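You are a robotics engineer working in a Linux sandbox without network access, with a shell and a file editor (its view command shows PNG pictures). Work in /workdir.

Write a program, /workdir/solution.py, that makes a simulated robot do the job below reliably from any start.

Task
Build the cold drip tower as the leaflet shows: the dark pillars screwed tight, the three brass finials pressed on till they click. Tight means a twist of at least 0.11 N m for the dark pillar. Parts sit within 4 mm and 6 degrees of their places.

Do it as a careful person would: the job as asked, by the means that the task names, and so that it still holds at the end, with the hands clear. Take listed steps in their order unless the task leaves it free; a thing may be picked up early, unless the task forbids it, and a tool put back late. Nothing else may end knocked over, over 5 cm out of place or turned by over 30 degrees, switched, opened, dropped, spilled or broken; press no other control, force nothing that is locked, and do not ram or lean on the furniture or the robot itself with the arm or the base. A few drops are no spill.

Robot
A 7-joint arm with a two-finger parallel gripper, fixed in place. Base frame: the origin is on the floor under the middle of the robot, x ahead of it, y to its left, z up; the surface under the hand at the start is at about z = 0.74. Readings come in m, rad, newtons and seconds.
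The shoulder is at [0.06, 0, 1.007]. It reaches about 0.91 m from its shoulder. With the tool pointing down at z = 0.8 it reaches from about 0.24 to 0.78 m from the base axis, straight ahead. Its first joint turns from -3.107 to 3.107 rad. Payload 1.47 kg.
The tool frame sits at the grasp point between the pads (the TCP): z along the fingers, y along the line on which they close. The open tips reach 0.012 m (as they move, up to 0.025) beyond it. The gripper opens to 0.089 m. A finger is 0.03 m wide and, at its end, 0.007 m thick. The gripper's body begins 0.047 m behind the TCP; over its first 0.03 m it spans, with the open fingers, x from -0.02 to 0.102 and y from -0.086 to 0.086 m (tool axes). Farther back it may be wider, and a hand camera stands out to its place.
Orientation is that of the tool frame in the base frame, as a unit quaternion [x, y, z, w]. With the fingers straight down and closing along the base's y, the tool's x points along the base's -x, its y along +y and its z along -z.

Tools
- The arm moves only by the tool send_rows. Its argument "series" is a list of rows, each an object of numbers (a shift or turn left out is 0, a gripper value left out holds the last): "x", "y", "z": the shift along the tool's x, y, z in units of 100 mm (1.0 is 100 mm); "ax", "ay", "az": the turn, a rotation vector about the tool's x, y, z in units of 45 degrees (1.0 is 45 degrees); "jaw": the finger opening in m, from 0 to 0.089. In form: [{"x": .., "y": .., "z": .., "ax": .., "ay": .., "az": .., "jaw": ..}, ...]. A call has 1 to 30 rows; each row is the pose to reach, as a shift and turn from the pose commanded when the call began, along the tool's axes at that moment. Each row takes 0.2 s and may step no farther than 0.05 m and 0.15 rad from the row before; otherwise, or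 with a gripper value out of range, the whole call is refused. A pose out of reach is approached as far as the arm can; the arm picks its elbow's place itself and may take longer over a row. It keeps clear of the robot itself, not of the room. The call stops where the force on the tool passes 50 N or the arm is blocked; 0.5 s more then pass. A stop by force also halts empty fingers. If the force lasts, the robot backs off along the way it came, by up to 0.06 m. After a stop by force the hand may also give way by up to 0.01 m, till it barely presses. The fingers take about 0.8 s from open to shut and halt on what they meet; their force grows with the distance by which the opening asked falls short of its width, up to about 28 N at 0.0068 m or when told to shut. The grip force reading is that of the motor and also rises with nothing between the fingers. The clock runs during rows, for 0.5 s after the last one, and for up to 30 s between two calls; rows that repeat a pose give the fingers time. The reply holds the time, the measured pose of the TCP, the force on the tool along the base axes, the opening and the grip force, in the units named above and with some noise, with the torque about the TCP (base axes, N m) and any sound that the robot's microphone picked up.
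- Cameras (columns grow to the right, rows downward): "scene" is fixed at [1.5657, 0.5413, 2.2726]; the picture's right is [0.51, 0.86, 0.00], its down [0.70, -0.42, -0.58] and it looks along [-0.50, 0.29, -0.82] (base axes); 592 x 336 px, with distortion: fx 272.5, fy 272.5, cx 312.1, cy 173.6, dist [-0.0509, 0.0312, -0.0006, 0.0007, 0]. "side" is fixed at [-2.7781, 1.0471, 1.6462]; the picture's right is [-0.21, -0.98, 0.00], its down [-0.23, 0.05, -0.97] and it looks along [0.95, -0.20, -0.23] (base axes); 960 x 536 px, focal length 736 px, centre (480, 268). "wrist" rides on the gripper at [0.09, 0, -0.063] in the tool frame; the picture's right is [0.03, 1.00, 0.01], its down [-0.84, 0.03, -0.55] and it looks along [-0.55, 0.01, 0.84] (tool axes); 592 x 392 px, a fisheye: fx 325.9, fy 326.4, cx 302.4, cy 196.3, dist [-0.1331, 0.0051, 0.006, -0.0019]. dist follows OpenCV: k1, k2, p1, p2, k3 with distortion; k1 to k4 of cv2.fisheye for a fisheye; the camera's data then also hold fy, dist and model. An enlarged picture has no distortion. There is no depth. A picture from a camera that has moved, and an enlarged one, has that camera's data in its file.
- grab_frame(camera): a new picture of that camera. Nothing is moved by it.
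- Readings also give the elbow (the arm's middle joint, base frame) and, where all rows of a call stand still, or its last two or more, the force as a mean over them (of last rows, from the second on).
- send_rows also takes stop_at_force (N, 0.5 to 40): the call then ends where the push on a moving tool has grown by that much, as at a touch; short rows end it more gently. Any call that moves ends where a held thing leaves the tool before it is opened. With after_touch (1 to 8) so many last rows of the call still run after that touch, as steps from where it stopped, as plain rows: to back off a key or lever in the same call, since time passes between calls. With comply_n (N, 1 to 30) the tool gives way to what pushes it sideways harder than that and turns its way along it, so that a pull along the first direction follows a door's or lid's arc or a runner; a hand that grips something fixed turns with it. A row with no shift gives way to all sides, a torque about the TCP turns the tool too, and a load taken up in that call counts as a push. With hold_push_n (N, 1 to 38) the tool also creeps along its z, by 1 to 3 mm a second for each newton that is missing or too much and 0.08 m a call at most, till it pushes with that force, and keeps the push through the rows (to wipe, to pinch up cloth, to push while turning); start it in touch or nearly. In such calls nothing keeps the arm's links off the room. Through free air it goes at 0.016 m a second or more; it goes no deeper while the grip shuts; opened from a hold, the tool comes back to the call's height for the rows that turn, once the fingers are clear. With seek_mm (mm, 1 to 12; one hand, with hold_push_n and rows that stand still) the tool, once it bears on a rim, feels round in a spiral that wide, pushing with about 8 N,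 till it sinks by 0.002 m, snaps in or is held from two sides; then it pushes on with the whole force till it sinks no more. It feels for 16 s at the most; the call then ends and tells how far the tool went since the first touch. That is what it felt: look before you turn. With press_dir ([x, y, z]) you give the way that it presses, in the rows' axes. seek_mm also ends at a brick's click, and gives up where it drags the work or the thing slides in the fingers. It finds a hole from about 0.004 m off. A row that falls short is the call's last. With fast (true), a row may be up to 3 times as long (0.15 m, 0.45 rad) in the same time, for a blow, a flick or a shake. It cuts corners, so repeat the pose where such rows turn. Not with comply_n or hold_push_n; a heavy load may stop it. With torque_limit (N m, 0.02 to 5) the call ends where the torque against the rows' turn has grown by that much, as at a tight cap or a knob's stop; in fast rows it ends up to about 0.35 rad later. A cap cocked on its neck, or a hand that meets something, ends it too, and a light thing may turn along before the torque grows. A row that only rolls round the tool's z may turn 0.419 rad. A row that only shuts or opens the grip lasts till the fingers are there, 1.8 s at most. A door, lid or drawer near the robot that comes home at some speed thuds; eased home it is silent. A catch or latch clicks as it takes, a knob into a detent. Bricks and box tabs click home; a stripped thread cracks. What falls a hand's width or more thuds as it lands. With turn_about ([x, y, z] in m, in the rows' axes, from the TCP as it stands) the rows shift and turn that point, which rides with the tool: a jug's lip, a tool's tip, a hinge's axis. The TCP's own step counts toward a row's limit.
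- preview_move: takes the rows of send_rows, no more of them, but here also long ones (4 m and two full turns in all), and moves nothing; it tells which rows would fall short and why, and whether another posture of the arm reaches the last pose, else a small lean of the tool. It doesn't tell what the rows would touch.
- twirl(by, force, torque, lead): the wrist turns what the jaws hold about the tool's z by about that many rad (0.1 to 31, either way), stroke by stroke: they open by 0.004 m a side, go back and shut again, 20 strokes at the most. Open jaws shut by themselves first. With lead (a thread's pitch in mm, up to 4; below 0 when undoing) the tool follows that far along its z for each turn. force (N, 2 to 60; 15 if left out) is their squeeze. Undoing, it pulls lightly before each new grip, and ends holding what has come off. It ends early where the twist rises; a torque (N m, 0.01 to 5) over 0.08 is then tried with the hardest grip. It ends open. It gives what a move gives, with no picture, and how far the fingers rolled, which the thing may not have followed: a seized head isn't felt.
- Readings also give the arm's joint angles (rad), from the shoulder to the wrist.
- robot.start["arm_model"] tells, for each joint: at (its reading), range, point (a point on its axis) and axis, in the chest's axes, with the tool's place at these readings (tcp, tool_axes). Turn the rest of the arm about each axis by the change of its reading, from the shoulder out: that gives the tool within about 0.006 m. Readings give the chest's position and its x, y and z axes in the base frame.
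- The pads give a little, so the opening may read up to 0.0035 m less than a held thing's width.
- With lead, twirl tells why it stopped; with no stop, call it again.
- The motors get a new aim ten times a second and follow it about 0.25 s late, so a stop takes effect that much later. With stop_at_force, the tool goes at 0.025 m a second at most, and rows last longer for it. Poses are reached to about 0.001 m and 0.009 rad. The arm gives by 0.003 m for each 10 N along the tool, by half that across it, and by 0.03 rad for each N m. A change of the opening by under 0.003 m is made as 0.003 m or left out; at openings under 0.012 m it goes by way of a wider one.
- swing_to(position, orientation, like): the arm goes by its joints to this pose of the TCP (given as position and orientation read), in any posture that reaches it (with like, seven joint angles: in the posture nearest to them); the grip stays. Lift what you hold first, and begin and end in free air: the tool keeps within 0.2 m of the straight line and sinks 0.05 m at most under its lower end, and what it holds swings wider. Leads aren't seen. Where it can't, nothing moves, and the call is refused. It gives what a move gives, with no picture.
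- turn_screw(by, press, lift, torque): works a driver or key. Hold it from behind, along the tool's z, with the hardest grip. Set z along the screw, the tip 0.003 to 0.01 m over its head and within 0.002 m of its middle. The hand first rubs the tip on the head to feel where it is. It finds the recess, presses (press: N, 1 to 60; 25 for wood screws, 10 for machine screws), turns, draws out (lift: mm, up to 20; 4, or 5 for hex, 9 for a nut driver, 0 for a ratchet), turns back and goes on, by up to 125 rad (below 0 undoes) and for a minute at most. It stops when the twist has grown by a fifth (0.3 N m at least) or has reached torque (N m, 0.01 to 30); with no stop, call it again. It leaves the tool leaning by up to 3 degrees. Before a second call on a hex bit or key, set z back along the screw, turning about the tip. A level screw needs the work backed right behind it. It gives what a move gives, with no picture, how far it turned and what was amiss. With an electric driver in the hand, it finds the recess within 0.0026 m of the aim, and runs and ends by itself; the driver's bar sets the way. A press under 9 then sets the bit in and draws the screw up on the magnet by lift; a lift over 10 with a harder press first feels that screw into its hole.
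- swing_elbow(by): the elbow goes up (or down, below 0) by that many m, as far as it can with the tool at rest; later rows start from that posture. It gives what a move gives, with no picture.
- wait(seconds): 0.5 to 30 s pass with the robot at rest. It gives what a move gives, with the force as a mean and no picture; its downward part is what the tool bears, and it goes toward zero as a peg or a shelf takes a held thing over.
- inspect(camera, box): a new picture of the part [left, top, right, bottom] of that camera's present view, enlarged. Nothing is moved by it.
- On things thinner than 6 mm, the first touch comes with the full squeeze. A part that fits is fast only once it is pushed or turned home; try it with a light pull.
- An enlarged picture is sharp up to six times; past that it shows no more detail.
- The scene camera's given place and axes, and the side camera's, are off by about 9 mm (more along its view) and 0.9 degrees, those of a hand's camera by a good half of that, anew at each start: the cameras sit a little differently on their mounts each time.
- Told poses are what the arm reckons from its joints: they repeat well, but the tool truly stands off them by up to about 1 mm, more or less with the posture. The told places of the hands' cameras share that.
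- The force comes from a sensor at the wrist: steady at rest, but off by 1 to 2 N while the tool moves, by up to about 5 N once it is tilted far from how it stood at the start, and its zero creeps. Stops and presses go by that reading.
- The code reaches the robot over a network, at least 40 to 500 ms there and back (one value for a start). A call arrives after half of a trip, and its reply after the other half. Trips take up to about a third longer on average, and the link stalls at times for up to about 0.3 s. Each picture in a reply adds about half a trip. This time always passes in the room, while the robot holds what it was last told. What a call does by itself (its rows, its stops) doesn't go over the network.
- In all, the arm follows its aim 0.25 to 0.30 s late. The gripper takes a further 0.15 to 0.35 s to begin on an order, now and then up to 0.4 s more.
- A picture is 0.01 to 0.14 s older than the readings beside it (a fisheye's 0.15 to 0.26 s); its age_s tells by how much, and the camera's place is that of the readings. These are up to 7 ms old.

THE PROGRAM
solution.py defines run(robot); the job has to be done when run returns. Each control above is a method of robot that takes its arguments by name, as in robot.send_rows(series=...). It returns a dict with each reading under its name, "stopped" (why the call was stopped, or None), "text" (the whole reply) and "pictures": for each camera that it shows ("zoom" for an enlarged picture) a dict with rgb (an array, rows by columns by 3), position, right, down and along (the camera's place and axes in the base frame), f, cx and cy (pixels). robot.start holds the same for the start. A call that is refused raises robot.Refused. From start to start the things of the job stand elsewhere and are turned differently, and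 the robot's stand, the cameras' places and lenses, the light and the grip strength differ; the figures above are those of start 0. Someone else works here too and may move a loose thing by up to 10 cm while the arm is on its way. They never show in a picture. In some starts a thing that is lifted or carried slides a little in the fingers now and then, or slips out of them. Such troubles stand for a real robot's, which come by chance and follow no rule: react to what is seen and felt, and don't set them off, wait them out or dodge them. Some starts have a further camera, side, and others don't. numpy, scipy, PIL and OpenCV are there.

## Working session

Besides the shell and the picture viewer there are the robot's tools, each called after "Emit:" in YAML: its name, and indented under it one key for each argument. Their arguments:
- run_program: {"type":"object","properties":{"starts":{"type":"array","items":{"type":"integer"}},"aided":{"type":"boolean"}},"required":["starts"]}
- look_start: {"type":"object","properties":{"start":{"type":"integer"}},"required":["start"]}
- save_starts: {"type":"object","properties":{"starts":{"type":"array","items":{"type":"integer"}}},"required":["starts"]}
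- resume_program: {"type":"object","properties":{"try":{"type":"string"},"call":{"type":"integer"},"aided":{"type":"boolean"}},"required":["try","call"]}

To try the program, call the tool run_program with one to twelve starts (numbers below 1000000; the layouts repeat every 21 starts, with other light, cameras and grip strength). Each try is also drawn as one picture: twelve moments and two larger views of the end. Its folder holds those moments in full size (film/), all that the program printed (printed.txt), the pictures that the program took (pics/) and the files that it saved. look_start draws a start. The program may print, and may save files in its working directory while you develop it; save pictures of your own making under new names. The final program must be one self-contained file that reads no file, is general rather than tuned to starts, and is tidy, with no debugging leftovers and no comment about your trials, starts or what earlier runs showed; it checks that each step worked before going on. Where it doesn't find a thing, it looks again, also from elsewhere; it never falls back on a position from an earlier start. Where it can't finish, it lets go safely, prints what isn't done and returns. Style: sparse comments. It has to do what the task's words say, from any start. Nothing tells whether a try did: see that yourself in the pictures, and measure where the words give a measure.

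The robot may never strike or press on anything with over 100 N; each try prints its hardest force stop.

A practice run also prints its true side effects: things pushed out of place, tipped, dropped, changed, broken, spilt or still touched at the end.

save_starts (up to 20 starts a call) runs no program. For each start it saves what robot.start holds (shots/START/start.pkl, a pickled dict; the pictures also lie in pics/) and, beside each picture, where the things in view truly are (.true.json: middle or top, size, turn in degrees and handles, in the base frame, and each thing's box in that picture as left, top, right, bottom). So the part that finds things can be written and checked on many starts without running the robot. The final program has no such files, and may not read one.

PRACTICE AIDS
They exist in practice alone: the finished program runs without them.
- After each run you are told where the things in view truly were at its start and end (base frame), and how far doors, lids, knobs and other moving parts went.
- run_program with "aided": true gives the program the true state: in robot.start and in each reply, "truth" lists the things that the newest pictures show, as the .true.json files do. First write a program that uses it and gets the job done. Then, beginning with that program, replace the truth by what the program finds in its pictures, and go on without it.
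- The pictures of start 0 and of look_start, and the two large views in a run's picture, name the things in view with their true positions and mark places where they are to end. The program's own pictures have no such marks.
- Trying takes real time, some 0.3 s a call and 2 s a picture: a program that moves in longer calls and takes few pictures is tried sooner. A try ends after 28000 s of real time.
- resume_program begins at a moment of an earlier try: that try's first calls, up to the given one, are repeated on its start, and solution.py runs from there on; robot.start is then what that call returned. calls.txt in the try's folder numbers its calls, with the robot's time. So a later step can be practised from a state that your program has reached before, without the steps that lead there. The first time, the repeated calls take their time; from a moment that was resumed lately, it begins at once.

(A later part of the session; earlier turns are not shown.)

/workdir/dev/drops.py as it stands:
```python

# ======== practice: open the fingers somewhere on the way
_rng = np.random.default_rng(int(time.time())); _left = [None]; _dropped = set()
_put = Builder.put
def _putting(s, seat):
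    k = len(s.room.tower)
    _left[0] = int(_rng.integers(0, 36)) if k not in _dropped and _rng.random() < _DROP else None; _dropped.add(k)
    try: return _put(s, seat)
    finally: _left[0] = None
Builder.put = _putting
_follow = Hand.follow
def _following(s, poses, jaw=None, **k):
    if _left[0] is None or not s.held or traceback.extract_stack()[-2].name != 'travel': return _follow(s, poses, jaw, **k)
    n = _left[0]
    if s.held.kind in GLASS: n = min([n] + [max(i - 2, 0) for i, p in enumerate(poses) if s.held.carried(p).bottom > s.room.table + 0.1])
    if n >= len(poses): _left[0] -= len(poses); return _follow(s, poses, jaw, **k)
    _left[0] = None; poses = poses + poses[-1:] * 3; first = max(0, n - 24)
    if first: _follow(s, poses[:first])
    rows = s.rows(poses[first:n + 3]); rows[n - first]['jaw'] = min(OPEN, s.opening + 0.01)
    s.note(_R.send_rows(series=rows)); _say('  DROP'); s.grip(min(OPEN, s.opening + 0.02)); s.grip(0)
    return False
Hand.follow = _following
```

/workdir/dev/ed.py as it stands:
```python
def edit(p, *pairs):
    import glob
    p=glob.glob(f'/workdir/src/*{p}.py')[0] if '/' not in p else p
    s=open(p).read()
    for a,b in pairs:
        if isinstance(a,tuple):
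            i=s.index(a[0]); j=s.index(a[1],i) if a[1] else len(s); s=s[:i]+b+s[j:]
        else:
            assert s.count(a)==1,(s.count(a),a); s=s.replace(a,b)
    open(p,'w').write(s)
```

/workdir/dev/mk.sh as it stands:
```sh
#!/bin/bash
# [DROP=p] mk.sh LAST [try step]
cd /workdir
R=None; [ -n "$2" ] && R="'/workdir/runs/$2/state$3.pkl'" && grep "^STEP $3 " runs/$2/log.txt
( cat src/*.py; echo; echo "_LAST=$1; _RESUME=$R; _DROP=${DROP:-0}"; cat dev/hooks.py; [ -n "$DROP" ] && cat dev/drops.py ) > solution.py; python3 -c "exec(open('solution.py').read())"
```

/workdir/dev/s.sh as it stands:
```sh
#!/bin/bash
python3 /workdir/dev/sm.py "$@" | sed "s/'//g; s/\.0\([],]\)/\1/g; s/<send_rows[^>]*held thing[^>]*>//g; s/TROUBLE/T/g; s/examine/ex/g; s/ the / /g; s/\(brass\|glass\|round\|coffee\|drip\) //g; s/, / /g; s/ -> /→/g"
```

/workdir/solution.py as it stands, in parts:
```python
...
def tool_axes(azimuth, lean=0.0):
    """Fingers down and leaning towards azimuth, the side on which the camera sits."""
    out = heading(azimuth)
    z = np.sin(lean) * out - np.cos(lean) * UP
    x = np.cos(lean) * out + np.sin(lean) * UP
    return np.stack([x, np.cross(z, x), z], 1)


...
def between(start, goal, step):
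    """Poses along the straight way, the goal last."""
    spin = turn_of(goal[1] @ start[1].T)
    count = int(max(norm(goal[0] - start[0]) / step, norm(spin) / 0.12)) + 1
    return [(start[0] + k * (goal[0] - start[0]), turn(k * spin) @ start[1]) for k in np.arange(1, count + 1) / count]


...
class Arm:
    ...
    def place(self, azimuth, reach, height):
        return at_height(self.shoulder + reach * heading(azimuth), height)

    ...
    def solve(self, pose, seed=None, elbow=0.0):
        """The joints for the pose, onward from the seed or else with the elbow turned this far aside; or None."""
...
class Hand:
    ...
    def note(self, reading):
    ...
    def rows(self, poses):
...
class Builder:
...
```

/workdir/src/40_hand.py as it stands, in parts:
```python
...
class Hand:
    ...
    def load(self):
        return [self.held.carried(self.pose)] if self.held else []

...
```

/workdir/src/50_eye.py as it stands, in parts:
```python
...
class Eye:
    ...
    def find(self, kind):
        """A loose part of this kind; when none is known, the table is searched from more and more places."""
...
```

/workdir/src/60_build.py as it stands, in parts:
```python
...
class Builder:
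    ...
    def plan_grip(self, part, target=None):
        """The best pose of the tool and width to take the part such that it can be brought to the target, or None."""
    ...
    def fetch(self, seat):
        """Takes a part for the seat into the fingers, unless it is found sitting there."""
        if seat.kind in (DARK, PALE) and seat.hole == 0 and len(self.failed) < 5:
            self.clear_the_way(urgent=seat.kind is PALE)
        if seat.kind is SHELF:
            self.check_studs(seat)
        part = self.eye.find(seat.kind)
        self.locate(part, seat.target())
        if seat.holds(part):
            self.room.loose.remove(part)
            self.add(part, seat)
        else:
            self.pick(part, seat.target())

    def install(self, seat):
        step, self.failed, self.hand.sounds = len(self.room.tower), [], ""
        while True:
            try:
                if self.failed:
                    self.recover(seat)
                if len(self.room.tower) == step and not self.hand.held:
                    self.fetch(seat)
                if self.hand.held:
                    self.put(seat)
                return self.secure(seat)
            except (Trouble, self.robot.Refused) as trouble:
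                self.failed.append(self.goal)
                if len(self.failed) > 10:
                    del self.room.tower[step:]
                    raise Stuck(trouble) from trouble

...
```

View /tmp/a.png

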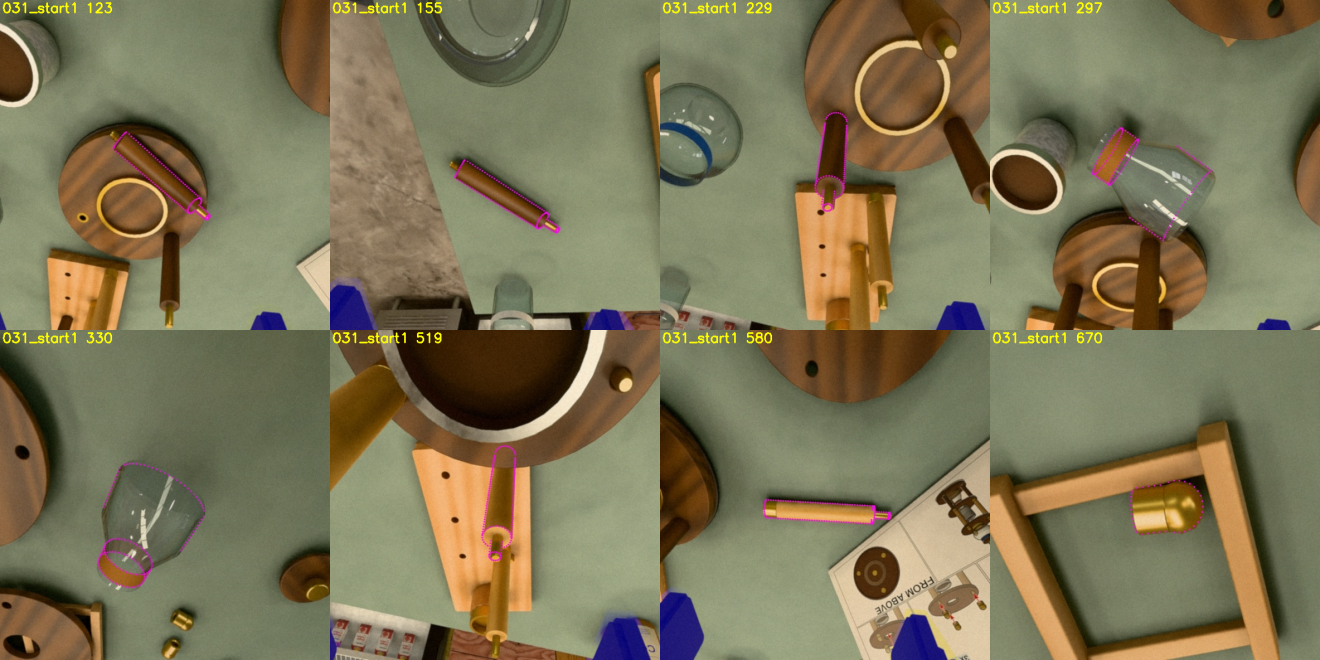

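```bash
cd /workdir && cat > /tmp/e.py <<'E'
exec(open('/workdir/dev/ed.py').read())
edit('build',
('''        part = self.eye.find(seat.kind)
''','''        if self.failed:
            self.room.loose = sorted(self.room.loose, key=lambda part: part.kind is seat.kind and not self.plan_grip(part))
        part = self.eye.find(seat.kind)
'''),
('len(self.failed) > 10','len(self.failed) > 13'))
E
python3 /tmp/e.py; dev/mk.sh 20
```

```text
(no output)
```

Emit:
run_program:
  starts: [20,42,44,48,57,58]
  aided: true

```text
start 20: the program ran to its end; ended at 2028 s after 1057 calls; force stops 0; side effects: none; picture: runs/032_start20/film.png
truly, at the start (base frame, m): tower base middle [0.441, 0.316, 0.748], turned 25.0 degrees; glass carafe middle [0.412, 0.06, 0.775], turned -60.0 degrees; round shelf middle [0.174, 0.398, 0.751], turned 169.0 degrees; round shelf middle [0.319, 0.526, 0.751], turned -3.0 degrees; glass tube middle [0.004, 0.596, 0.772], turned -13.0 degrees; coffee basket middle [0.524, -0.067, 0.765], turned -51.0 degrees; pale pillar middle [0.593, 0.19, 0.822], turned -16.0 degrees; pale pillar middle [0.624, 0.148, 0.822], turned -77.0 degrees; pale pillar middle [0.694, 0.083, 0.822], turned 91.0 degrees; brass drip cup middle [0.723, 0.022, 0.778], turned -118.0 degrees; glass globe middle [0.304, 0.182, 0.78], turned 47.0 degrees; globe cover middle [0.26, 0.632, 0.747], turned -51.0 degrees; dark pillar middle [0.558, 0.121, 0.808], turned 67.0 degrees; dark pillar middle [0.602, 0.085, 0.808], turned -149.0 degrees; dark pillar middle [0.646, 0.049, 0.808], turned 43.0 degrees; brass finial middle [0.526, 0.466, 0.74], turned -32.0 degrees
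truly, at the end (base frame, m): tower base middle [0.44, 0.316, 0.748], turned 25.0 degrees; glass carafe middle [0.44, 0.316, 0.802], turned -20.0 degrees; round shelf middle [0.436, 0.318, 1.007], turned 145.0 degrees; round shelf middle [0.44, 0.316, 0.866], turned -95.0 degrees; glass tube middle [0.441, 0.316, 0.9], turned -73.0 degrees; coffee basket middle [0.441, 0.317, 0.917], turned -2.0 degrees; pale pillar middle [0.411, 0.374, 0.943], turned 55.0 degrees; pale pillar middle [0.403, 0.265, 0.943], turned -38.0 degrees; pale pillar middle [0.503, 0.31, 0.943], turned 111.0 degrees; brass drip cup middle [0.723, 0.022, 0.778], turned -118.0 degrees; glass globe middle [0.304, 0.182, 0.78], turned 47.0 degrees; globe cover middle [0.26, 0.632, 0.747], turned -51.0 degrees; dark pillar middle [0.503, 0.31, 0.816], turned 173.0 degrees; dark pillar middle [0.414, 0.373, 0.816], turned -47.0 degrees; dark pillar middle [0.404, 0.265, 0.816], turned 133.0 degrees; brass finial middle [0.373, 0.293, 1.012], turned 127.0 degrees
Stopped: a finial does not click. Not done: brass finial, brass drip cup, glass globe, globe cover.

start 42: the program ran to its end; ended at 3598 s after 1789 calls; force stops 0; side effects: none; picture: runs/032_start42/film.png
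truly, at the start (base frame, m): tower base middle [0.337, 0.348, 0.757], turned -113.0 degrees; glass carafe middle [-0.123, 0.547, 0.784], turned 74.0 degrees; round shelf middle [0.09, 0.398, 0.759], turned -10.0 degrees; round shelf middle [0.239, 0.595, 0.759], turned 16.0 degrees; glass tube middle [0.435, 0.212, 0.78], turned 79.0 degrees; coffee basket middle [0.553, 0.114, 0.773], turned -125.0 degrees; pale pillar middle [0.534, 0.349, 0.83], turned -130.0 degrees; pale pillar middle [0.572, 0.285, 0.83], turned 84.0 degrees; pale pillar middle [0.612, 0.255, 0.83], turned 25.0 degrees; brass drip cup middle [0.669, 0.214, 0.786], turned -3.0 degrees; glass globe middle [0.616, 0.046, 0.789], turned 121.0 degrees; globe cover middle [-0.03, 0.424, 0.756], turned 100.0 degrees; dark pillar middle [0.492, 0.286, 0.816], turned -107.0 degrees; dark pillar middle [0.541, 0.257, 0.816], turned 3.0 degrees; dark pillar middle [0.59, 0.228, 0.816], turned -109.0 degrees; brass finial middle [-0.041, 0.678, 0.749], turned -73.0 degrees
truly, at the end (base frame, m): tower base middle [0.337, 0.346, 0.757], turned -113.0 degrees; glass carafe middle [0.336, 0.347, 0.81], turned 4.0 degrees; round shelf middle [0.09, 0.398, 0.759], turned -10.0 degrees; round shelf middle [0.336, 0.347, 0.873], turned 7.0 degrees; glass tube middle [0.337, 0.347, 0.907], turned 118.0 degrees; coffee basket middle [0.488, 0.108, 0.765], turned -136.0 degrees; pale pillar middle [0.534, 0.349, 0.83], turned -130.0 degrees; pale pillar middle [0.572, 0.285, 0.83], turned 84.0 degrees; pale pillar middle [0.612, 0.255, 0.83], turned 25.0 degrees; brass drip cup middle [0.669, 0.214, 0.786], turned -3.0 degrees; glass globe middle [0.616, 0.046, 0.789], turned 121.0 degrees; globe cover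 middle [-0.03, 0.424, 0.756], turned 100.0 degrees; dark pillar middle [0.287, 0.309, 0.824], turned -154.0 degrees; dark pillar middle [0.33, 0.408, 0.824], turned -29.0 degrees; dark pillar middle [0.394, 0.321, 0.824], turned 171.0 degrees; brass finial middle [-0.041, 0.678, 0.749], turned -73.0 degrees
Stopped: the hand was held up: the arm falls short. Not done: coffee basket, pale pillar, pale pillar, pale pillar, round shelf, brass finial, brass finial, brass finial, brass drip cup, glass globe, globe cover.

start 44: the program ran to its end; ended at 1291 s after 589 calls; force stops 0; side effects: none; picture: runs/032_start44/film.png
truly, at the start (base frame, m): tower base middle [0.448, 0.057, 0.762], turned -82.0 degrees; glass carafe middle [0.455, -0.345, 0.791], turned -8.0 degrees; round shelf middle [0.354, 0.228, 0.762], turned 101.0 degrees; round shelf middle [0.564, 0.258, 0.759], turned -55.0 degrees; glass tube middle [0.461, -0.149, 0.787], turned -90.0 degrees; coffee basket middle [0.507, -0.213, 0.78], turned -122.0 degrees; pale pillar middle [0.667, -0.132, 0.842], turned 77.0 degrees; pale pillar middle [0.642, -0.176, 0.842], turned 5.0 degrees; pale pillar middle [0.684, -0.216, 0.842], turned 149.0 degrees; brass drip cup middle [0.67, -0.323, 0.794], turned -50.0 degrees; glass globe middle [0.283, 0.466, 0.797], turned -90.0 degrees; globe cover middle [0.402, 0.563, 0.761], turned 73.0 degrees; dark pillar middle [0.594, -0.131, 0.826], turned 24.0 degrees; dark pillar middle [0.607, -0.191, 0.826], turned -35.0 degrees; dark pillar middle [0.621, -0.25, 0.826], turned 94.0 degrees; brass finial middle [0.51, 0.487, 0.754], turned -35.0 degrees
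truly, at the end (base frame, m): tower base middle [0.447, 0.057, 0.762], turned -82.0 degrees; glass carafe middle [0.447, 0.057, 0.82], turned 42.0 degrees; round shelf middle [0.447, 0.057, 1.031], turned 38.0 degrees; round shelf middle [0.447, 0.057, 0.888], turned -82.0 degrees; glass tube middle [0.448, 0.058, 0.924], turned -50.0 degrees; coffee basket middle [0.449, 0.058, 0.942], turned -82.0 degrees; pale pillar middle [0.421, -0.005, 0.97], turned 87.0 degrees; pale pillar middle [0.406, 0.111, 0.97], turned -15.0 degrees; pale pillar middle [0.514, 0.066, 0.97], turned -171.0 degrees; brass drip cup middle [0.447, 0.057, 1.027], turned -11.0 degrees; glass globe middle [0.447, 0.057, 1.092], turned -139.0 degrees; globe cover middle [0.447, 0.057, 1.153], turned 23.0 degrees; dark pillar middle [0.514, 0.066, 0.835], turned 74.0 degrees; dark pillar middle [0.406, 0.11, 0.835], turned 14.0 degrees; dark pillar middle [0.422, -0.005, 0.835], turned -168.0 degrees; brass finial middle [0.406, 0.111, 1.049], turned 150.0 degrees
The tower is built.

start 48: the program ran to its end; ended at 1254 s after 690 calls; force stops 0; side effects: none; picture: runs/032_start48/film.png
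truly, at the start (base frame, m): tower base middle [0.361, 0.442, 0.762], turned -8.0 degrees; glass carafe middle [0.535, 0.06, 0.788], turned -112.0 degrees; round shelf middle [0.054, 0.451, 0.765], turned 84.0 degrees; round shelf middle [0.198, 0.595, 0.764], turned 9.0 degrees; glass tube middle [0.152, 0.303, 0.785], turned -23.0 degrees; coffee basket middle [0.43, 0.163, 0.778], turned -35.0 degrees; pale pillar middle [0.578, 0.368, 0.834], turned -121.0 degrees; pale pillar middle [0.618, 0.324, 0.834], turned 134.0 degrees; pale pillar middle [0.657, 0.272, 0.834], turned -6.0 degrees; brass drip cup middle [0.674, 0.215, 0.791], turned -77.0 degrees; glass globe middle [-0.151, 0.582, 0.793], turned -27.0 degrees; globe cover middle [-0.025, 0.76, 0.761], turned 102.0 degrees; dark pillar middle [0.542, 0.348, 0.82], turned -10.0 degrees; dark pillar middle [0.575, 0.303, 0.82], turned -125.0 degrees; dark pillar middle [0.608, 0.258, 0.82], turned 177.0 degrees; brass finial middle [0.074, 0.721, 0.754], turned 92.0 degrees
truly, at the end (base frame, m): tower base middle [0.361, 0.441, 0.762], turned -9.0 degrees; glass carafe middle [0.361, 0.442, 0.814], turned -43.0 degrees; round shelf middle [0.054, 0.451, 0.765], turned 84.0 degrees; round shelf middle [0.361, 0.442, 0.876], turned -9.0 degrees; glass tube middle [0.361, 0.442, 0.909], turned -33.0 degrees; coffee basket middle [0.361, 0.443, 0.925], turned 5.0 degrees; pale pillar middle [0.578, 0.368, 0.834], turned -121.0 degrees; pale pillar middle [0.618, 0.324, 0.834], turned 134.0 degrees; pale pillar middle [0.657, 0.272, 0.834], turned -6.0 degrees; brass drip cup middle [0.674, 0.215, 0.791], turned -77.0 degrees; glass globe middle [-0.151, 0.582, 0.793], turned -27.0 degrees; globe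 cover middle [-0.025, 0.76, 0.761], turned 102.0 degrees; dark pillar middle [0.37, 0.502, 0.828], turned -127.0 degrees; dark pillar middle [0.304, 0.419, 0.828], turned 83.0 degrees; dark pillar middle [0.408, 0.403, 0.828], turned 33.0 degrees; brass finial middle [0.074, 0.721, 0.754], turned 92.0 degrees
Stopped: the hand was held up: the arm falls short. Not done: pale pillar, pale pillar, pale pillar, round shelf, brass finial, brass finial, brass finial, brass drip cup, glass globe, globe cover.

start 57: the program ran to its end; ended at 1284 s after 650 calls; force stops 0; side effects: none; picture: runs/032_start57/film.png
truly, at the start (base frame, m): tower base middle [0.423, 0.02, 0.763], turned -89.0 degrees; glass carafe middle [0.265, -0.04, 0.794], turned -40.0 degrees; round shelf middle [0.328, 0.217, 0.763], turned -61.0 degrees; round shelf middle [0.512, 0.272, 0.763], turned -38.0 degrees; glass tube middle [0.339, -0.233, 0.79], turned 39.0 degrees; coffee basket middle [0.356, -0.33, 0.782], turned -150.0 degrees; pale pillar middle [0.666, -0.128, 0.847], turned 100.0 degrees; pale pillar middle [0.654, -0.194, 0.847], turned -168.0 degrees; pale pillar middle [0.641, -0.247, 0.847], turned -137.0 degrees; brass drip cup middle [0.58, -0.341, 0.797], turned -106.0 degrees; glass globe middle [0.268, 0.398, 0.799], turned -79.0 degrees; globe cover middle [0.41, 0.431, 0.762], turned 151.0 degrees; dark pillar middle [0.611, -0.126, 0.831], turned -110.0 degrees; dark pillar middle [0.592, -0.188, 0.831], turned -36.0 degrees; dark pillar middle [0.574, -0.25, 0.831], turned -58.0 degrees; brass finial middle [0.566, 0.491, 0.754], turned -43.0 degrees
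truly, at the end (base frame, m): tower base middle [0.423, 0.02, 0.763], turned -89.0 degrees; glass carafe middle [0.423, 0.02, 0.824], turned -13.0 degrees; round shelf middle [0.422, 0.02, 0.896], turned -89.0 degrees; round shelf middle [0.422, 0.02, 1.047], turned -90.0 degrees; glass tube middle [0.424, 0.02, 0.934], turned 79.0 degrees; coffee basket middle [0.425, 0.02, 0.953], turned -100.0 degrees; pale pillar middle [0.494, 0.021, 0.982], turned 140.0 degrees; pale pillar middle [0.388, -0.041, 0.982], turned -156.0 degrees; pale pillar middle [0.387, 0.081, 0.982], turned -47.0 degrees; brass drip cup middle [0.424, 0.02, 1.042], turned -76.0 degrees; glass globe middle [0.424, 0.019, 1.11], turned -139.0 degrees; globe cover middle [0.425, 0.019, 1.175], turned 102.0 degrees; dark pillar middle [0.494, 0.021, 0.839], turned -67.0 degrees; dark pillar middle [0.388, -0.041, 0.839], turned 23.0 degrees; dark pillar middle [0.387, 0.081, 0.839], turned 44.0 degrees; brass finial middle [0.387, 0.081, 1.065], turned 150.0 degrees
The tower is built.

start 58: the program ran to its end; ended at 1290 s after 604 calls; force stops 0; side effects: none; picture: runs/032_start58/film.png
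truly, at the start (base frame, m): tower base middle [0.362, -0.252, 0.759], turned -8.0 degrees; glass carafe middle [0.238, -0.53, 0.786], turned 55.0 degrees; round shelf middle [0.34, -0.03, 0.762], turned 118.0 degrees; round shelf middle [0.537, -0.036, 0.762], turned -49.0 degrees; glass tube middle [0.201, -0.421, 0.783], turned -30.0 degrees; coffee basket middle [0.528, -0.411, 0.776], turned -163.0 degrees; pale pillar middle [0.46, -0.509, 0.834], turned 17.0 degrees; pale pillar middle [0.465, -0.544, 0.834], turned -125.0 degrees; pale pillar middle [0.425, -0.609, 0.834], turned 130.0 degrees; brass drip cup middle [0.4, -0.666, 0.789], turned -66.0 degrees; glass globe middle [0.525, 0.127, 0.791], turned 175.0 degrees; globe cover middle [0.347, 0.194, 0.758], turned -2.0 degrees; dark pillar middle [0.419, -0.473, 0.819], turned 122.0 degrees; dark pillar middle [0.405, -0.529, 0.819], turned -127.0 degrees; dark pillar middle [0.391, -0.584, 0.819], turned 137.0 degrees; brass finial middle [0.568, -0.197, 0.751], turned 131.0 degrees
truly, at the end (base frame, m): tower base middle [0.36, -0.25, 0.759], turned -8.0 degrees; glass carafe middle [0.36, -0.25, 0.813], turned 85.0 degrees; round shelf middle [0.361, -0.25, 0.877], turned 111.0 degrees; round shelf middle [0.36, -0.25, 1.012], turned -128.0 degrees; glass tube middle [0.361, -0.25, 0.911], turned 0.0 degrees; coffee basket middle [0.362, -0.25, 0.928], turned -163.0 degrees; pale pillar middle [0.37, -0.187, 0.954], turned 67.0 degrees; pale pillar middle [0.302, -0.273, 0.954], turned -115.0 degrees; pale pillar middle [0.41, -0.289, 0.954], turned 150.0 degrees; brass drip cup middle [0.359, -0.249, 1.008], turned -47.0 degrees; glass globe middle [0.359, -0.249, 1.069], turned 114.0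 degrees; globe cover middle [0.359, -0.25, 1.126], turned -72.0 degrees; dark pillar middle [0.302, -0.273, 0.827], turned 97.0 degrees; dark pillar middle [0.41, -0.289, 0.827], turned 177.0 degrees; dark pillar middle [0.37, -0.187, 0.827], turned 113.0 degrees; brass finial middle [0.302, -0.273, 1.028], turned -170.0 degrees
The tower is built.
```

```bash
cd /workdir && dev/s.sh 032 | cut -c1-2600; grep -h '  cal' runs/032_start20/log.txt
```

```text
032_start20 s0.9542 stock s0.9545 |1dar 3.6 tw17.2! |2dar 3.4 tw17.5! |3dar 3.6 tw17.2! |4car -0.6 |5she -0.7 |6tub -0.5 |7bas -1.1 |8pal 0.4 |9pal 0.1 |10pal -0.4 |11she -0.6 |12fin cNone <ex 400 finial (0.64 [-121,735,740] 85)→None [(0.57 [-120,733,739] 151)]> <T 400 there is no finial where one seemed to be> <ex 437 finial (0.8 [-159,779,743] 0)→None [(0.58 [-157,780,739] 154)]> <ex 450 finial (0.58 [-120,734,743] 0)→None [(0.57 [-120,734,738] 154)]> <ex 450 finial (0.53 [-202,859,758] 49)→None> <ex 500 finial (0.56 [-159,779,743] 0)→None [(0.58 [-157,780,739] 159)]> <ex 513 finial (0.54 [293,709,740] 85)→(0 [290,710,740] 85)> <grasp 516 finial lean 0.30 pitch 1.80 w 18> -0.6 <T 532 finial had to be laid anew> <ex 555 finial (0 [161,541,741] 85)→(0 [161,543,740] 85)> 1.9 snap@12 |13fin 2.5 snap@20 |14fin <ex 643 finial (0.86 [527,465,740] 85)→(0 [526,465,740] 85)> <T 651 finial cannot be gripped where it is> <ex 676 finial (0 [497,471,740] 85)→(0 [478,475,740] 85)> <T 682 finial cannot be gripped where it is> <ex 714 finial (0 [449,481,740] 85)→(0 [449,468,739] 85)> <T 722 finial cannot be gripped where it is> <ex 748 finial (0 [423,455,739] 85)→(0 [419,442,739] 85)> <T 755 finial cannot be gripped where it is> <ex 782 finial (0 [392,431,739] 85)→(0 [381,421,740] 85)> -0.4 pop pop@38 <T 819 a finial does not click>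 <T 846 a finial does not click> <T 871 a finial does not click> <T 897 a finial does not click> <T 922 a finial does not click> m932she:F0.5/0.0 <T 949 a finial does not click> m960she:F0.54/0.0 <T 975 a finial does not click> m985she:T0.55/7.5 <T 1002 a finial does not click> m1013she:T0.52/0.5 <T 1028 a finial does not click> m1038she:T0.57/1.1 <T 1053 a finial does not click> <END 1057> 

032_start42 s0.9456 stock s0.9469 |1dar 4.2 tw18.5 tw1.5! |2dar 3.9 tw18.5 tw1.5! |3dar 3.5 tw18.3 tw1.5! |4car -0.0 |5she -0.4 |6tub -0.5 |7bas  <T 262 basket slipped from fingers> <SLIP 262 basket h 44 d 205 w 11> <ex 305 basket (0.72 [336,298,771] 84)→(0.65 [324,295,776] 100)> <ex 323 basket (0.65 [324,295,776] 100)→None [(0.6 [322,297,772] 101)]> <T 323 there is no basket where one seemed to be> <ex 363 basket (0.82 [356,392,748] 95)→None [(0.7 [367,388,759] 115)]> <ex 383 basket (0.78 [326,297,757] 82)→None [(0.23 [334,288,763] 84)]> <ex 403 basket (0.75 [329,397,762] 93)→None [(0.57 [312,391,758] 105)]> <ex 423 basket (0.7 [381,351,765] 109)→None [(0.57 [389,354,767] 100)]> <ex 436 basket (0 [386,347,911] 0)→None [(0.54 [375,348,876] 83)]> <ex 448 basket (0 [311,390,911] 0)→None [(0.47 [305,373,859] 97)]> <ex 460 basket (0 [311,304,911] 0)→None [(0.44 [298,339,879] 116)]> <ex 514 basket (0.72 [285,348,766] 88)→None [(0.49 [270,348,777] 137)]> <ex 534 basket (0.69 [314,390,748] 97)→(0.78 [352,391,785] 95)> <ex 554 basket (0.78 [352,391,785] 95)→(0.76 [308,388,762] 91)> <T 554 basket cannot be gripped where it is> <ex 580 basket (0.76 [308,388,762] 91)→None [(0.1 [327,426,796] 147)]> <T 580 there is no basket where one seemed to be> <ex 619 basket (0.71 [285,352,763] 90)→None [(0.33 [276,365,772] 81)]> <ex 632 basket (0.68 [235,614,760] 85)→None [(0.54 [230,620,760] 95)]> <ex 644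 basket (0.54 [495,277,755] 103)→None [(0.4 [491,280,750] 92)]> <ex 663 basket (0.54 [347,394,750] 102)→None [(0.55 [343,408,776] 121)]> <ex 676 basket (0 [386,347,911] 0)→None [(0.53 [375,348,876] 83)]> <ex 688 basket (0 [311,390,911] 0)→None [(0.46 [305,373,860] 97)]> <ex 700 basket (0 [311,304,911] 0)→None [(0.44 [297,343,877] 118)]> <ex 754 basket (0.71 [285,358,780] 89)→None [(0.59 [284,359,768] 97)]> <ex 774 basket (0.56 [332,296,751] 85)→None [(0.59 [320,294,761] 116)]> <ex 794 basket (0.54 [360,391,758] 93)→None [(0.21 [371,400,768] 81)]> <ex 813 basket (0.45 [303,392,772] 103)→(0.75 [353,390,781] 103)> <ex 833 basket (0.75 [353,390,781] 103)→(0.77 [306,386,768] 91)> <grasp 833 basket lean 1.00 pitch -0.59 w 53> <T 841 fingers did not close on basket> <ex 868 basket (0.77 [306,386,768] 91)→None [(0.54 [366,389,760] 87)]> <T 868 there is no basket where one seemed to be> <ex 909 basket (0.78 [372,380,758] 95)→None [(0.06 [384,400,803] 143)]> <ex 928 basket (0.69 [285,363,775] 94)→None [(0.45 [219,371,776] 57)]> <ex 941 basket (0.48 [231,607,761] 86)→None [(0.51 [229,620,752] 93)]> <ex 960 basket (0.47 [316,389,751] 100)→(0.74 [370,382,760] 88)> <ex 981 basket (0.74 [37

032_start44 s1.019 stock s1.0201 |1dar 3.8 tw18.3 tw0.0! |2dar 3.9 tw17.4! |3dar 3.9 tw17.4! |4car -0.2 |5she -0.1 |6tub -0.2 |7bas -0.4 |8pal 0.6 |9pal 0.3 |10pal 0.3 |11she -0.1 |12fin m406she:F0.76/0.0 <T 406 tower is not where it was> m419she:F0.76/0.0 0.9 snap@20 |13fin h451:0.97/4.7 -0.9 snap@12 |14fin 1.7 snap@20 |15cup 1.0 |16glo 0.2 |17cov 0.5 <END 589> 

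032_start48 s0.927 stock s0.926 |1dar 2.5 tw15.0! |2dar 2.4 tw15.4! |3dar 2.8 tw15.4! |4car -0.4 |5she 0.1 |6tub -0.2 |7bas -0.2 |8pal <ex 298 finial (0.73 [-302,693,755] 85)→None [(0.52 [-302,695,754] 36)]> <T 298 there is no finial where one seemed to be> <send_rows 324  [0.3,1.7,-0.1] out of reach approached as far as arm can: row 1 (row 1: arm would meet> <send_rows 326  [0.3,1.5,-0.1] out of reach approached as far as arm can: row 1 (row 1: arm would meet> <T 327 hand was held up: arm falls short> <send_rows 354  [0.2,1.9,0.2] out of reach approached as far as arm can: row 1 (row 1: arm would meet > <send_rows 356  [0.3,1.8,0] out of reach approached as far as arm can: row 1 (row 1: arm would meet > <T 357 hand was held up: arm falls short> <send_rows 384  [0.5,1.7,0] out of reach approached as far as arm can: row 1 (row 1: arm would meet > <send_rows 386  [0.5,1.7,-0.1] out of reach approached as far as arm can: row 1 (row 1: arm would meet> <T 387 hand was held up: arm falls short> <send_rows 414  [0.4,1.7,0.2] out of reach approached as far as arm can: row 1 (row 1: arm would meet > <send_rows 416  [0.5,1.8,0.2] out of reach approached as far as arm can: row 1 (row 1: arm would meet > <T 417 hand was held up: arm falls short> <send_rows 444  [0.3,2,-0.1] out of reach approached as far as arm can: row 1 (row 1: arm would meet> <send_rows 446  [0.3,2,-0.1] out of reach approached as far as arm can: row 1 (row 1: arm would meet> <T 447 hand was held up: arm falls short> <send_rows 474  [0.5,1.9,0] out of reach approached as far as arm can: row 1 (row 1: arm would meet > <send_rows 476  [0.5,1.8,0] out of reach approached as far as arm can: row 1 (row 1: arm would meet > <T 477 hand was held up: arm falls short> <send_rows 504  [0.3,2,0.1] out of reach approached as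 far as arm can: row 1 (row 1: arm would meet > <send_rows 506  [0.4,1.9,0] out of reach approached as far as arm can: row 1 (row 1: arm would meet > <T 507 hand was held up: arm falls short> <send_rows 534  [0.6,1.8,0.2] out of reach approached as far as arm can: row 1 (row 1: arm would meet > <send_rows 536  [0.5,1.8,0.1] out of reach approached as far as arm can: row 1 (row 1: arm would meet > <T 537 hand was held up: arm falls short> <send_rows 564  [0.5,2.1,0.1] out of reach approached as far as arm can: row 1 (row 1: arm would meet > <send_rows 566  [0.3,2.1,0.2] out of reach approached as far as arm can: row 1 (row 1: arm would meet > <T 567 hand was held up: arm falls short> <send_rows 594  [0.5,1.8,0.4] out of reach approached as far as arm can: row 1 (row 1: arm would meet > <sen

032_start57 s1.0742 stock s1.0744 |1dar 3.8 tw17.4! |2dar 3.8 tw17.8! |3dar 3.9 tw17.8! |4car <ex 222 carafe (0.7 [266,-40,795] 0)→(0.86 [266,-40,795] 0)> 0.2 |5she 0.6 |6tub 0.0 |7bas -0.4 |8pal 0.7 |9pal 0.6 |10pal 14.6 14.7 14.7 h417:0.9/13.5 |11she h443:0.89/4.0 0.4 |12fin 0.4 snap@20 |13fin 1.3 snap@20 |14fin <send_rows 542  [2.2,0.3,1.8] out of reach approached as far as arm can: row 10 (row 10: arm would mee> 0.9 snap@20 |15cup 1.1 |16glo 1.1 |17cov 1.4 <END 650> 

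032_start58 s0.959 stock s0.9595 |1dar 3.1 tw19.2 tw0.4! |2dar 3.4 tw18.5 tw1.4! |3dar 3.3 tw18.3 tw1.1! |4car -0.4 |5she -0.3 |6tub -0.6 |7bas -0.7 |8pal -0.2 |9pal 0.3 |10pal 0.8 |11she -1.1 |12fin 2.2 snap@20 |13fin 1.7 snap@28 |14fin <grasp 482 finial lean 0.30 pitch 1.80 w 18> 1.7 snap@20 |15cup -0.6 |16glo -0.1 |17cov 0.1 <END 604> 

  cal 6 [-7.6,5.8,0.3,-3.6,-7.4,7.4] base [441.0,316.3,731.7] 0.9542
  cal 11 [-7.6,5.5,0.3,-4.2,-7.5,7.2] base [441.0,316.6,731.9] 0.9545
```

```bash
cd /workdir && grep -E '^#(31[6-9]|32[0-7]) ' runs/032_start48/log.txt | grep -v '>rest' | cut -c1-400 | sed 's/F\[.*w/w/'; grep -E '^#(54[0-3]) ' runs/032_start57/log.txt | cut -c1-420| sed 's/F\[.*\] w/w/'; grep -h 'would meet' runs/0*/log.txt | grep -o 'q\[[^]]*\].*' | cut -c1-40 | sort | uniq -c | sort -rn | head -20; grep -h stock runs/032_start48/log.txt | grep -o "('finial.*"
```

```text
#316 716s recover>seek>go>travel>swing swing_to  p[-106.9,445.8,1125.0] w88.8 q[1.9,-0.4,0.1,2.2,0.0,0.8,0.0] 
#320 720s recover>seek>go>travel>swing 6  p[-227.5,474.1,1103.0] w88.8 q[2.9,-0.2,-0.7,2.0,-0.2,0.8,0.1] 
#324 736s recover>seek>examine>go>travel>swing 7  p[-227.1,474.1,1103.2] would meet the robot's body; short by 0.02 m and 0.07 rad)
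#326 737s recover>seek>examine>go>travel>swing 8  p[-227.1,474.1,1103.2] would meet the robot's body; short by 0.021 m and 0.052 rad)
#327 738s recover>seek>examine>go>travel 1  p[-227.1,474.1,1103.2] w88.8 q[2.9,-0.2,-0.7,2.0,-0.2,0.8,0.1] 
#541 1108s put>lower>settle 9 {'stop_at_force': 5} p[373.0,-50.4,1089.3] w20.5 q[-0.3,-1.2,-0.5,3.0,1.2,0.8,-1.9] 
#542 1110s put>lower>feel 12 {'stop_at_force': 4} p[372.9,-51.4,1075.5] w20.5 q[-0.3,-1.2,-0.5,3.1,1.3,0.9,-1.9] out of reach, approached as far as the arm can: row 10 (row 10: the arm would meet the robot's body; short by 0.004 m and 0.0 rad) stopped in row 10: the force on the tool changed by as much as was asked; the commanded pose now lies on the row's line, as far a
#543 1112s secure>release>grip 2  p[373.0,-51.4,1075.5] w32.5 q[-0.3,-1.2,-0.5,3.1,1.3,0.9,-1.9] 
     12 q[2.8,-0.2,-0.6,2.0,-0.2,0.8,0.1] out of
      8 q[2.9,-0.2,-0.7,2.0,-0.2,0.8,0.1] out of
      4 q[2.8,-0.2,-0.7,2.0,-0.2,0.8,0.1] out of
      2 q[3.1,-0.4,-0.7,1.7,-0.4,1.4,0.3] out of
      2 q[2.9,-0.2,-0.7,2.0,-0.2,0.8,0.2] out of
      2 q[2.7,-0.3,-0.5,1.7,-0.2,1.4,0.2] out of
      2 q[2.6,-0.3,-0.5,1.7,-0.2,1.4,0.2] out of
      1 q[1.9,-0.3,0.1,1.7,0.0,1.4,0.0] out of r
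      1 q[-0.3,-1.2,-0.5,3.1,1.3,0.9,-1.9] out o
('finial', 0.73, '[-302.0,693.0]'), ('finial', 0.63, '[-82.0,699.0]'), ('finial', 0.62, '[74.0,723.0]')]
```

```bash
cd /workdir && grep -E '^3(1[6-9]|2[0-7]) ' runs/032_start48/calls.txt | cut -c1-300; grep -E '^#(324|326) ' runs/032_start48/log.txt | cut -c1-400; grep -E 'q\[(3\.1|2\.[67]|1\.9),.*would meet' runs/032*/log.txt | cut -c1-330 | head -5;  grep -E '^#(28[0-9]|29[0-9]|30[0-9]|31[0-9]) ' runs/032_start48/log.txt | grep swing | sed 's/F\[.*\] w/w/' | cut -c1-200; python3 - <<'E'
import pickle
s=pickle.load(open('/workdir/runs/032_start48/start.pkl','rb')); print(s['arm_model'])
E
```

```text
316 721.4 s send_rows
317 721.5 s grab_frame
318 736.4 s send_rows
319 737.4 s send_rows
320 738.3 s send_rows
321 739.3 s send_rows
322 740.8 s send_rows
323 741.9 s send_rows
324 743.9 s swing_to
325 746.0 s swing_to
326 746.9 s send_rows
327 747.0 s grab_frame
#324 736s recover>seek>examine>go>travel>swing 7  p[-227.1,474.1,1103.2] F[0.3,1.7,-0.1] T[-0.21,0.06,0.09] w88.8 q[2.9,-0.2,-0.7,2.0,-0.2,0.8,0.1] out of reach, approached as far as the arm can: row 1 (row 1: the arm would meet the robot's body; short by 0.02 m and 0.07 rad)
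#326 737s recover>seek>examine>go>travel>swing 8  p[-227.1,474.1,1103.2] F[0.3,1.5,-0.1] T[-0.19,0.07,0.09] w88.8 q[2.9,-0.2,-0.7,2.0,-0.2,0.8,0.1] out of reach, approached as far as the arm can: row 1 (row 1: the arm would meet the robot's body; short by 0.021 m and 0.052 rad)
runs/032_start42/log.txt:#1684 3473s fetch>find>sweep>go>travel>swing 7  p[-132.4,407.9,1223.2] F[1.0,0.8,-0.1] T[-0.11,0.16,0.06] w88.8 q[2.6,-0.3,-0.5,1.7,-0.2,1.4,0.2] out of reach, approached as far as the arm can: row 2 (row 2: the arm would meet the robot's body; short by 0.022 m and 0.052 rad)
runs/032_start42/log.txt:#1687 3476s recover>release 4  p[-132.3,407.9,1223.2] F[0.9,0.8,-0.2] T[-0.11,0.15,0.06] w88.8 q[2.6,-0.3,-0.5,1.7,-0.2,1.4,0.2] out of reach, approached as far as the arm can: row 1 (row 1: the arm would meet the robot's body; short by 0.007 m and 0.0 rad)
runs/032_start42/log.txt:#1717 3512s fetch>find>sweep>go>travel>swing 7  p[-131.9,407.4,1223.1] F[1.1,0.8,-0.2] T[-0.11,0.17,0.07] w88.8 q[2.7,-0.3,-0.5,1.7,-0.2,1.4,0.2] out of reach, approached as far as the arm can: row 2 (row 2: the arm would meet the robot's body; short by 0.022 m and 0.052 rad)
runs/032_start42/log.txt:#1720 3515s recover>release 4  p[-131.9,407.4,1223.1] F[1.1,0.8,-0.1] T[-0.11,0.18,0.06] w88.8 q[2.7,-0.3,-0.5,1.7,-0.2,1.4,0.2] out of reach, approached as far as the arm can: row 1 (row 1: the arm would meet the robot's body; short by 0.007 m and 0.0 rad)
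runs/032_start42/log.txt:#1751 3555s fetch>find>sweep>go>travel>swing 7  p[-142.2,402.1,1222.4] F[0.8,0.7,0.2] T[-0.12,0.15,0.07] w88.8 q[3.1,-0.4,-0.7,1.7,-0.4,1.4,0.3] out of reach, approached as far as the arm can: row 2 (row 2: the arm would meet the robot's body; short by 0.011 m and 0.017 rad)
#282 657s clear_the_way>locate>examine>go>travel>swing 30  p[-237.1,668.9,946.3] w88.8 q[1.8,0.8,0.2,1.0,0.2,1.1,2.1] 
#286 662s clear_the_way>locate>examine>go>travel>swing 14  p[-328.7,589.3,927.3] w88.8 q[1.8,0.8,0.8,1.3,-1.1,1.2,1.5] 
#290 667s clear_the_way>locate>examine>go>travel>swing swing_to  p[-259.9,598.3,911.6] w88.8 q[1.8,0.7,0.4,1.2,-0.3,1.2,0.1] 
#291 670s clear_the_way>locate>examine>go>travel>swing swing_to  p[-196.9,669.2,967.0] w88.8 q[1.8,0.7,0.0,1.2,0.5,1.1,-1.2] 
#296 679s clear_the_way>locate>examine>go>travel>swing 15  p[-332.4,631.4,946.1] w88.8 q[1.9,1.0,0.9,0.8,-1.1,1.4,-1.8] 
#301 699s recover>check_tower>go>travel>swing swing_to  p[43.0,646.6,1036.9] w88.8 q[1.4,0.6,0.5,1.0,-0.6,1.5,-0.9] 
#302 701s recover>check_tower>go>travel>swing swing_to  p[367.2,434.2,1113.7] w88.8 q[0.9,0.2,0.1,1.4,-0.0,1.6,-0.0] 
#307 706s recover>seek>go>travel>swing swing_to  p[182.7,540.4,1103.6] w88.8 q[1.3,-0.1,0.0,2.0,-0.0,0.8,0.0] 
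#310 709s recover>seek>go>travel>swing swing_to  p[55.1,475.9,1125.7] w88.8 q[1.6,-0.4,-0.0,2.2,-0.0,0.8,0.0] 
#313 712s recover>seek>go>travel>swing swing_to  p[-28.7,547.0,1103.3] w88.8 q[1.7,-0.1,0.1,2.0,0.0,0.8,0.0] 
#316 716s recover>seek>go>travel>swing swing_to  p[-106.9,445.8,1125.0] w88.8 q[1.9,-0.4,0.1,2.2,0.0,0.8,0.0] 
{'at': [1.1781, -0.59812, -0.55641, 2.13244, -0.30264, 1.53554, -2.42618], 'range': [[-3.05433, 3.05433], [-2.02458, 2.05949], [-3.05433, 3.05433], [-0.05236, 3.15905], [-3.05433, 3.05433], [-1.65806, 3.10669], [-3.05433, 3.05433]], 'point': [[0.06, 0.0, 0.0], [0.06, 0.0, 0.0], [-0.0032, -0.1524, 0.2421], [0.0366, -0.129, 0.2672], [0.3123, 0.0795, 0.329], [0.3123, 0.0795, 0.329], [0.3697, 0.1292, 0.232]], 'axis': [[0.0, 0.0, 1.0], [-0.9238, 0.3828, 0.0], [-0.2156, -0.5203, 0.8264], [-0.6174, 0.7282, 0.2974], [0.7551, 0.6547, -0.0354], [-0.6551, 0.7556, -0.0005], [0.0002, -0.0005, -1.0]], 'slides': [False, False, False, False, False, False, False], 'tcp': [0.3697, 0.1292, 0.0822], 'tool_axes': [[-1.0, 0.0012, -0.0002], [0.0012, 1.0, -0.0005], [0.0002, -0.0005, -1.0]]}
```

```bash
cd /workdir && ( cat src/*.py; cat <<'E'

def run(robot):
    b=Builder(robot); h=b.hand; arm=h.arm
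    for sign in (1,-1):
      for az in (0.6,1.2,1.8,2.0,2.1,2.2,2.4,2.6,1.8,1.2,0.6,0):
        pose=(arm.place(sign*az,0.555,1.15),tool_axes(sign*az,0.5)); q=arm.solve(pose)
        try:
            h.note(robot.swing_to(position=pose[0].tolist(),like=q.tolist(),orientation=Rotation.from_matrix(pose[1]).as_quat().tolist()))
            if az>1.7: print(sign*az,'ok',np.round(h.joints,2).tolist())
        except robot.Refused as e:
            print(sign*az,np.round(pose[0],2),np.round(q,2).tolist(),e)
            if az<2.3: print('   ',robot.preview_move(series=h.rows(between(h.aim,pose,0.04)))['text'][:400])
E
) > solution.py
```

```text
(no output)
```

Emit:
run_program:
  starts: [48]
  aided: true

```text
start 48: the program ran to its end; ended at 40 s after 26 calls; force stops 0; side effects: none; picture: runs/033_start48/film.png
truly, at the start (base frame, m): tower base middle [0.361, 0.442, 0.762], turned -8.0 degrees; glass carafe middle [0.535, 0.06, 0.788], turned -112.0 degrees; round shelf middle [0.054, 0.451, 0.765], turned 84.0 degrees; round shelf middle [0.198, 0.595, 0.764], turned 9.0 degrees; glass tube middle [0.152, 0.303, 0.785], turned -23.0 degrees; coffee basket middle [0.43, 0.163, 0.778], turned -35.0 degrees; pale pillar middle [0.578, 0.368, 0.834], turned -121.0 degrees; pale pillar middle [0.618, 0.324, 0.834], turned 134.0 degrees; pale pillar middle [0.657, 0.272, 0.834], turned -6.0 degrees; brass drip cup middle [0.674, 0.215, 0.791], turned -77.0 degrees; glass globe middle [-0.151, 0.582, 0.793], turned -27.0 degrees; globe cover middle [-0.025, 0.76, 0.761], turned 102.0 degrees; dark pillar middle [0.542, 0.348, 0.82], turned -10.0 degrees; dark pillar middle [0.575, 0.303, 0.82], turned -125.0 degrees; dark pillar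 middle [0.608, 0.258, 0.82], turned 177.0 degrees; brass finial middle [0.074, 0.721, 0.754], turned 92.0 degrees
truly, at the end (base frame, m): tower base middle [0.361, 0.442, 0.762], turned -8.0 degrees; glass carafe middle [0.535, 0.06, 0.788], turned -112.0 degrees; round shelf middle [0.054, 0.451, 0.765], turned 84.0 degrees; round shelf middle [0.198, 0.595, 0.764], turned 9.0 degrees; glass tube middle [0.152, 0.303, 0.785], turned -23.0 degrees; coffee basket middle [0.43, 0.163, 0.778], turned -35.0 degrees; pale pillar middle [0.578, 0.368, 0.834], turned -121.0 degrees; pale pillar middle [0.618, 0.324, 0.834], turned 134.0 degrees; pale pillar middle [0.657, 0.272, 0.834], turned -6.0 degrees; brass drip cup middle [0.674, 0.215, 0.791], turned -77.0 degrees; glass globe middle [-0.151, 0.582, 0.793], turned -27.0 degrees; globe cover middle [-0.025, 0.76, 0.761], turned 102.0 degrees; dark pillar middle [0.542, 0.348, 0.82], turned -10.0 degrees; dark pillar middle [0.575, 0.303, 0.82], turned -125.0 degrees; dark pillar middle [0.608, 0.258, 0.82], turned 177.0 degrees; brass finial middle [0.074, 0.721, 0.754], turned 92.0 degrees
1.8 ok [1.72, -0.11, 0.08, 1.83, 0.0, 0.93, 0.0]
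2.0 ok [1.92, -0.11, 0.07, 1.83, 0.01, 0.93, -0.01]
2.1 [-0.22  0.48  1.15] [2.1, -0.11, 0.0, 1.83, -0.0, 0.92, 0.0] it found no way there; nothing moved
    every row is in reach
2.2 [-0.27  0.45  1.15] [2.2, -0.11, 0.0, 1.83, -0.0, 0.92, 0.0] it found no way there; nothing moved
    would fall short: row 2, 3 (row 2: the arm would meet the robot's body; short by 0.009 m and 0.017 rad; another posture of the arm reaches the last pose)
2.4 [-0.35  0.37  1.15] [2.4, -0.11, 0.0, 1.83, -0.0, 0.92, 0.0] it found no way there; nothing moved
2.6 [-0.42  0.29  1.15] [2.6, -0.11, 0.0, 1.83, -0.0, 0.92, 0.0] it found no way there; nothing moved
1.8 ok [1.8, -0.11, 0.01, 1.83, -0.0, 0.93, 0.0]
-1.8 ok [-1.74, -0.12, -0.05, 1.83, -0.01, 0.92, 0.0]
-2.0 ok [-2.0, -0.11, -0.0, 1.83, 0.0, 0.93, -0.0]
-2.1 ok [-2.03, -0.11, -0.06, 1.83, -0.01, 0.93, 0.01]
-2.2 ok [-2.06, -0.11, -0.13, 1.83, -0.02, 0.93, 0.01]
-2.4 ok [-2.31, -0.11, -0.09, 1.83, -0.02, 0.93, 0.01]
-2.6 ok [-2.5, -0.11, -0.09, 1.83, -0.02, 0.93, 0.01]
-1.8 ok [-1.79, -0.11, -0.01, 1.83, -0.0, 0.93, -0.0]
```

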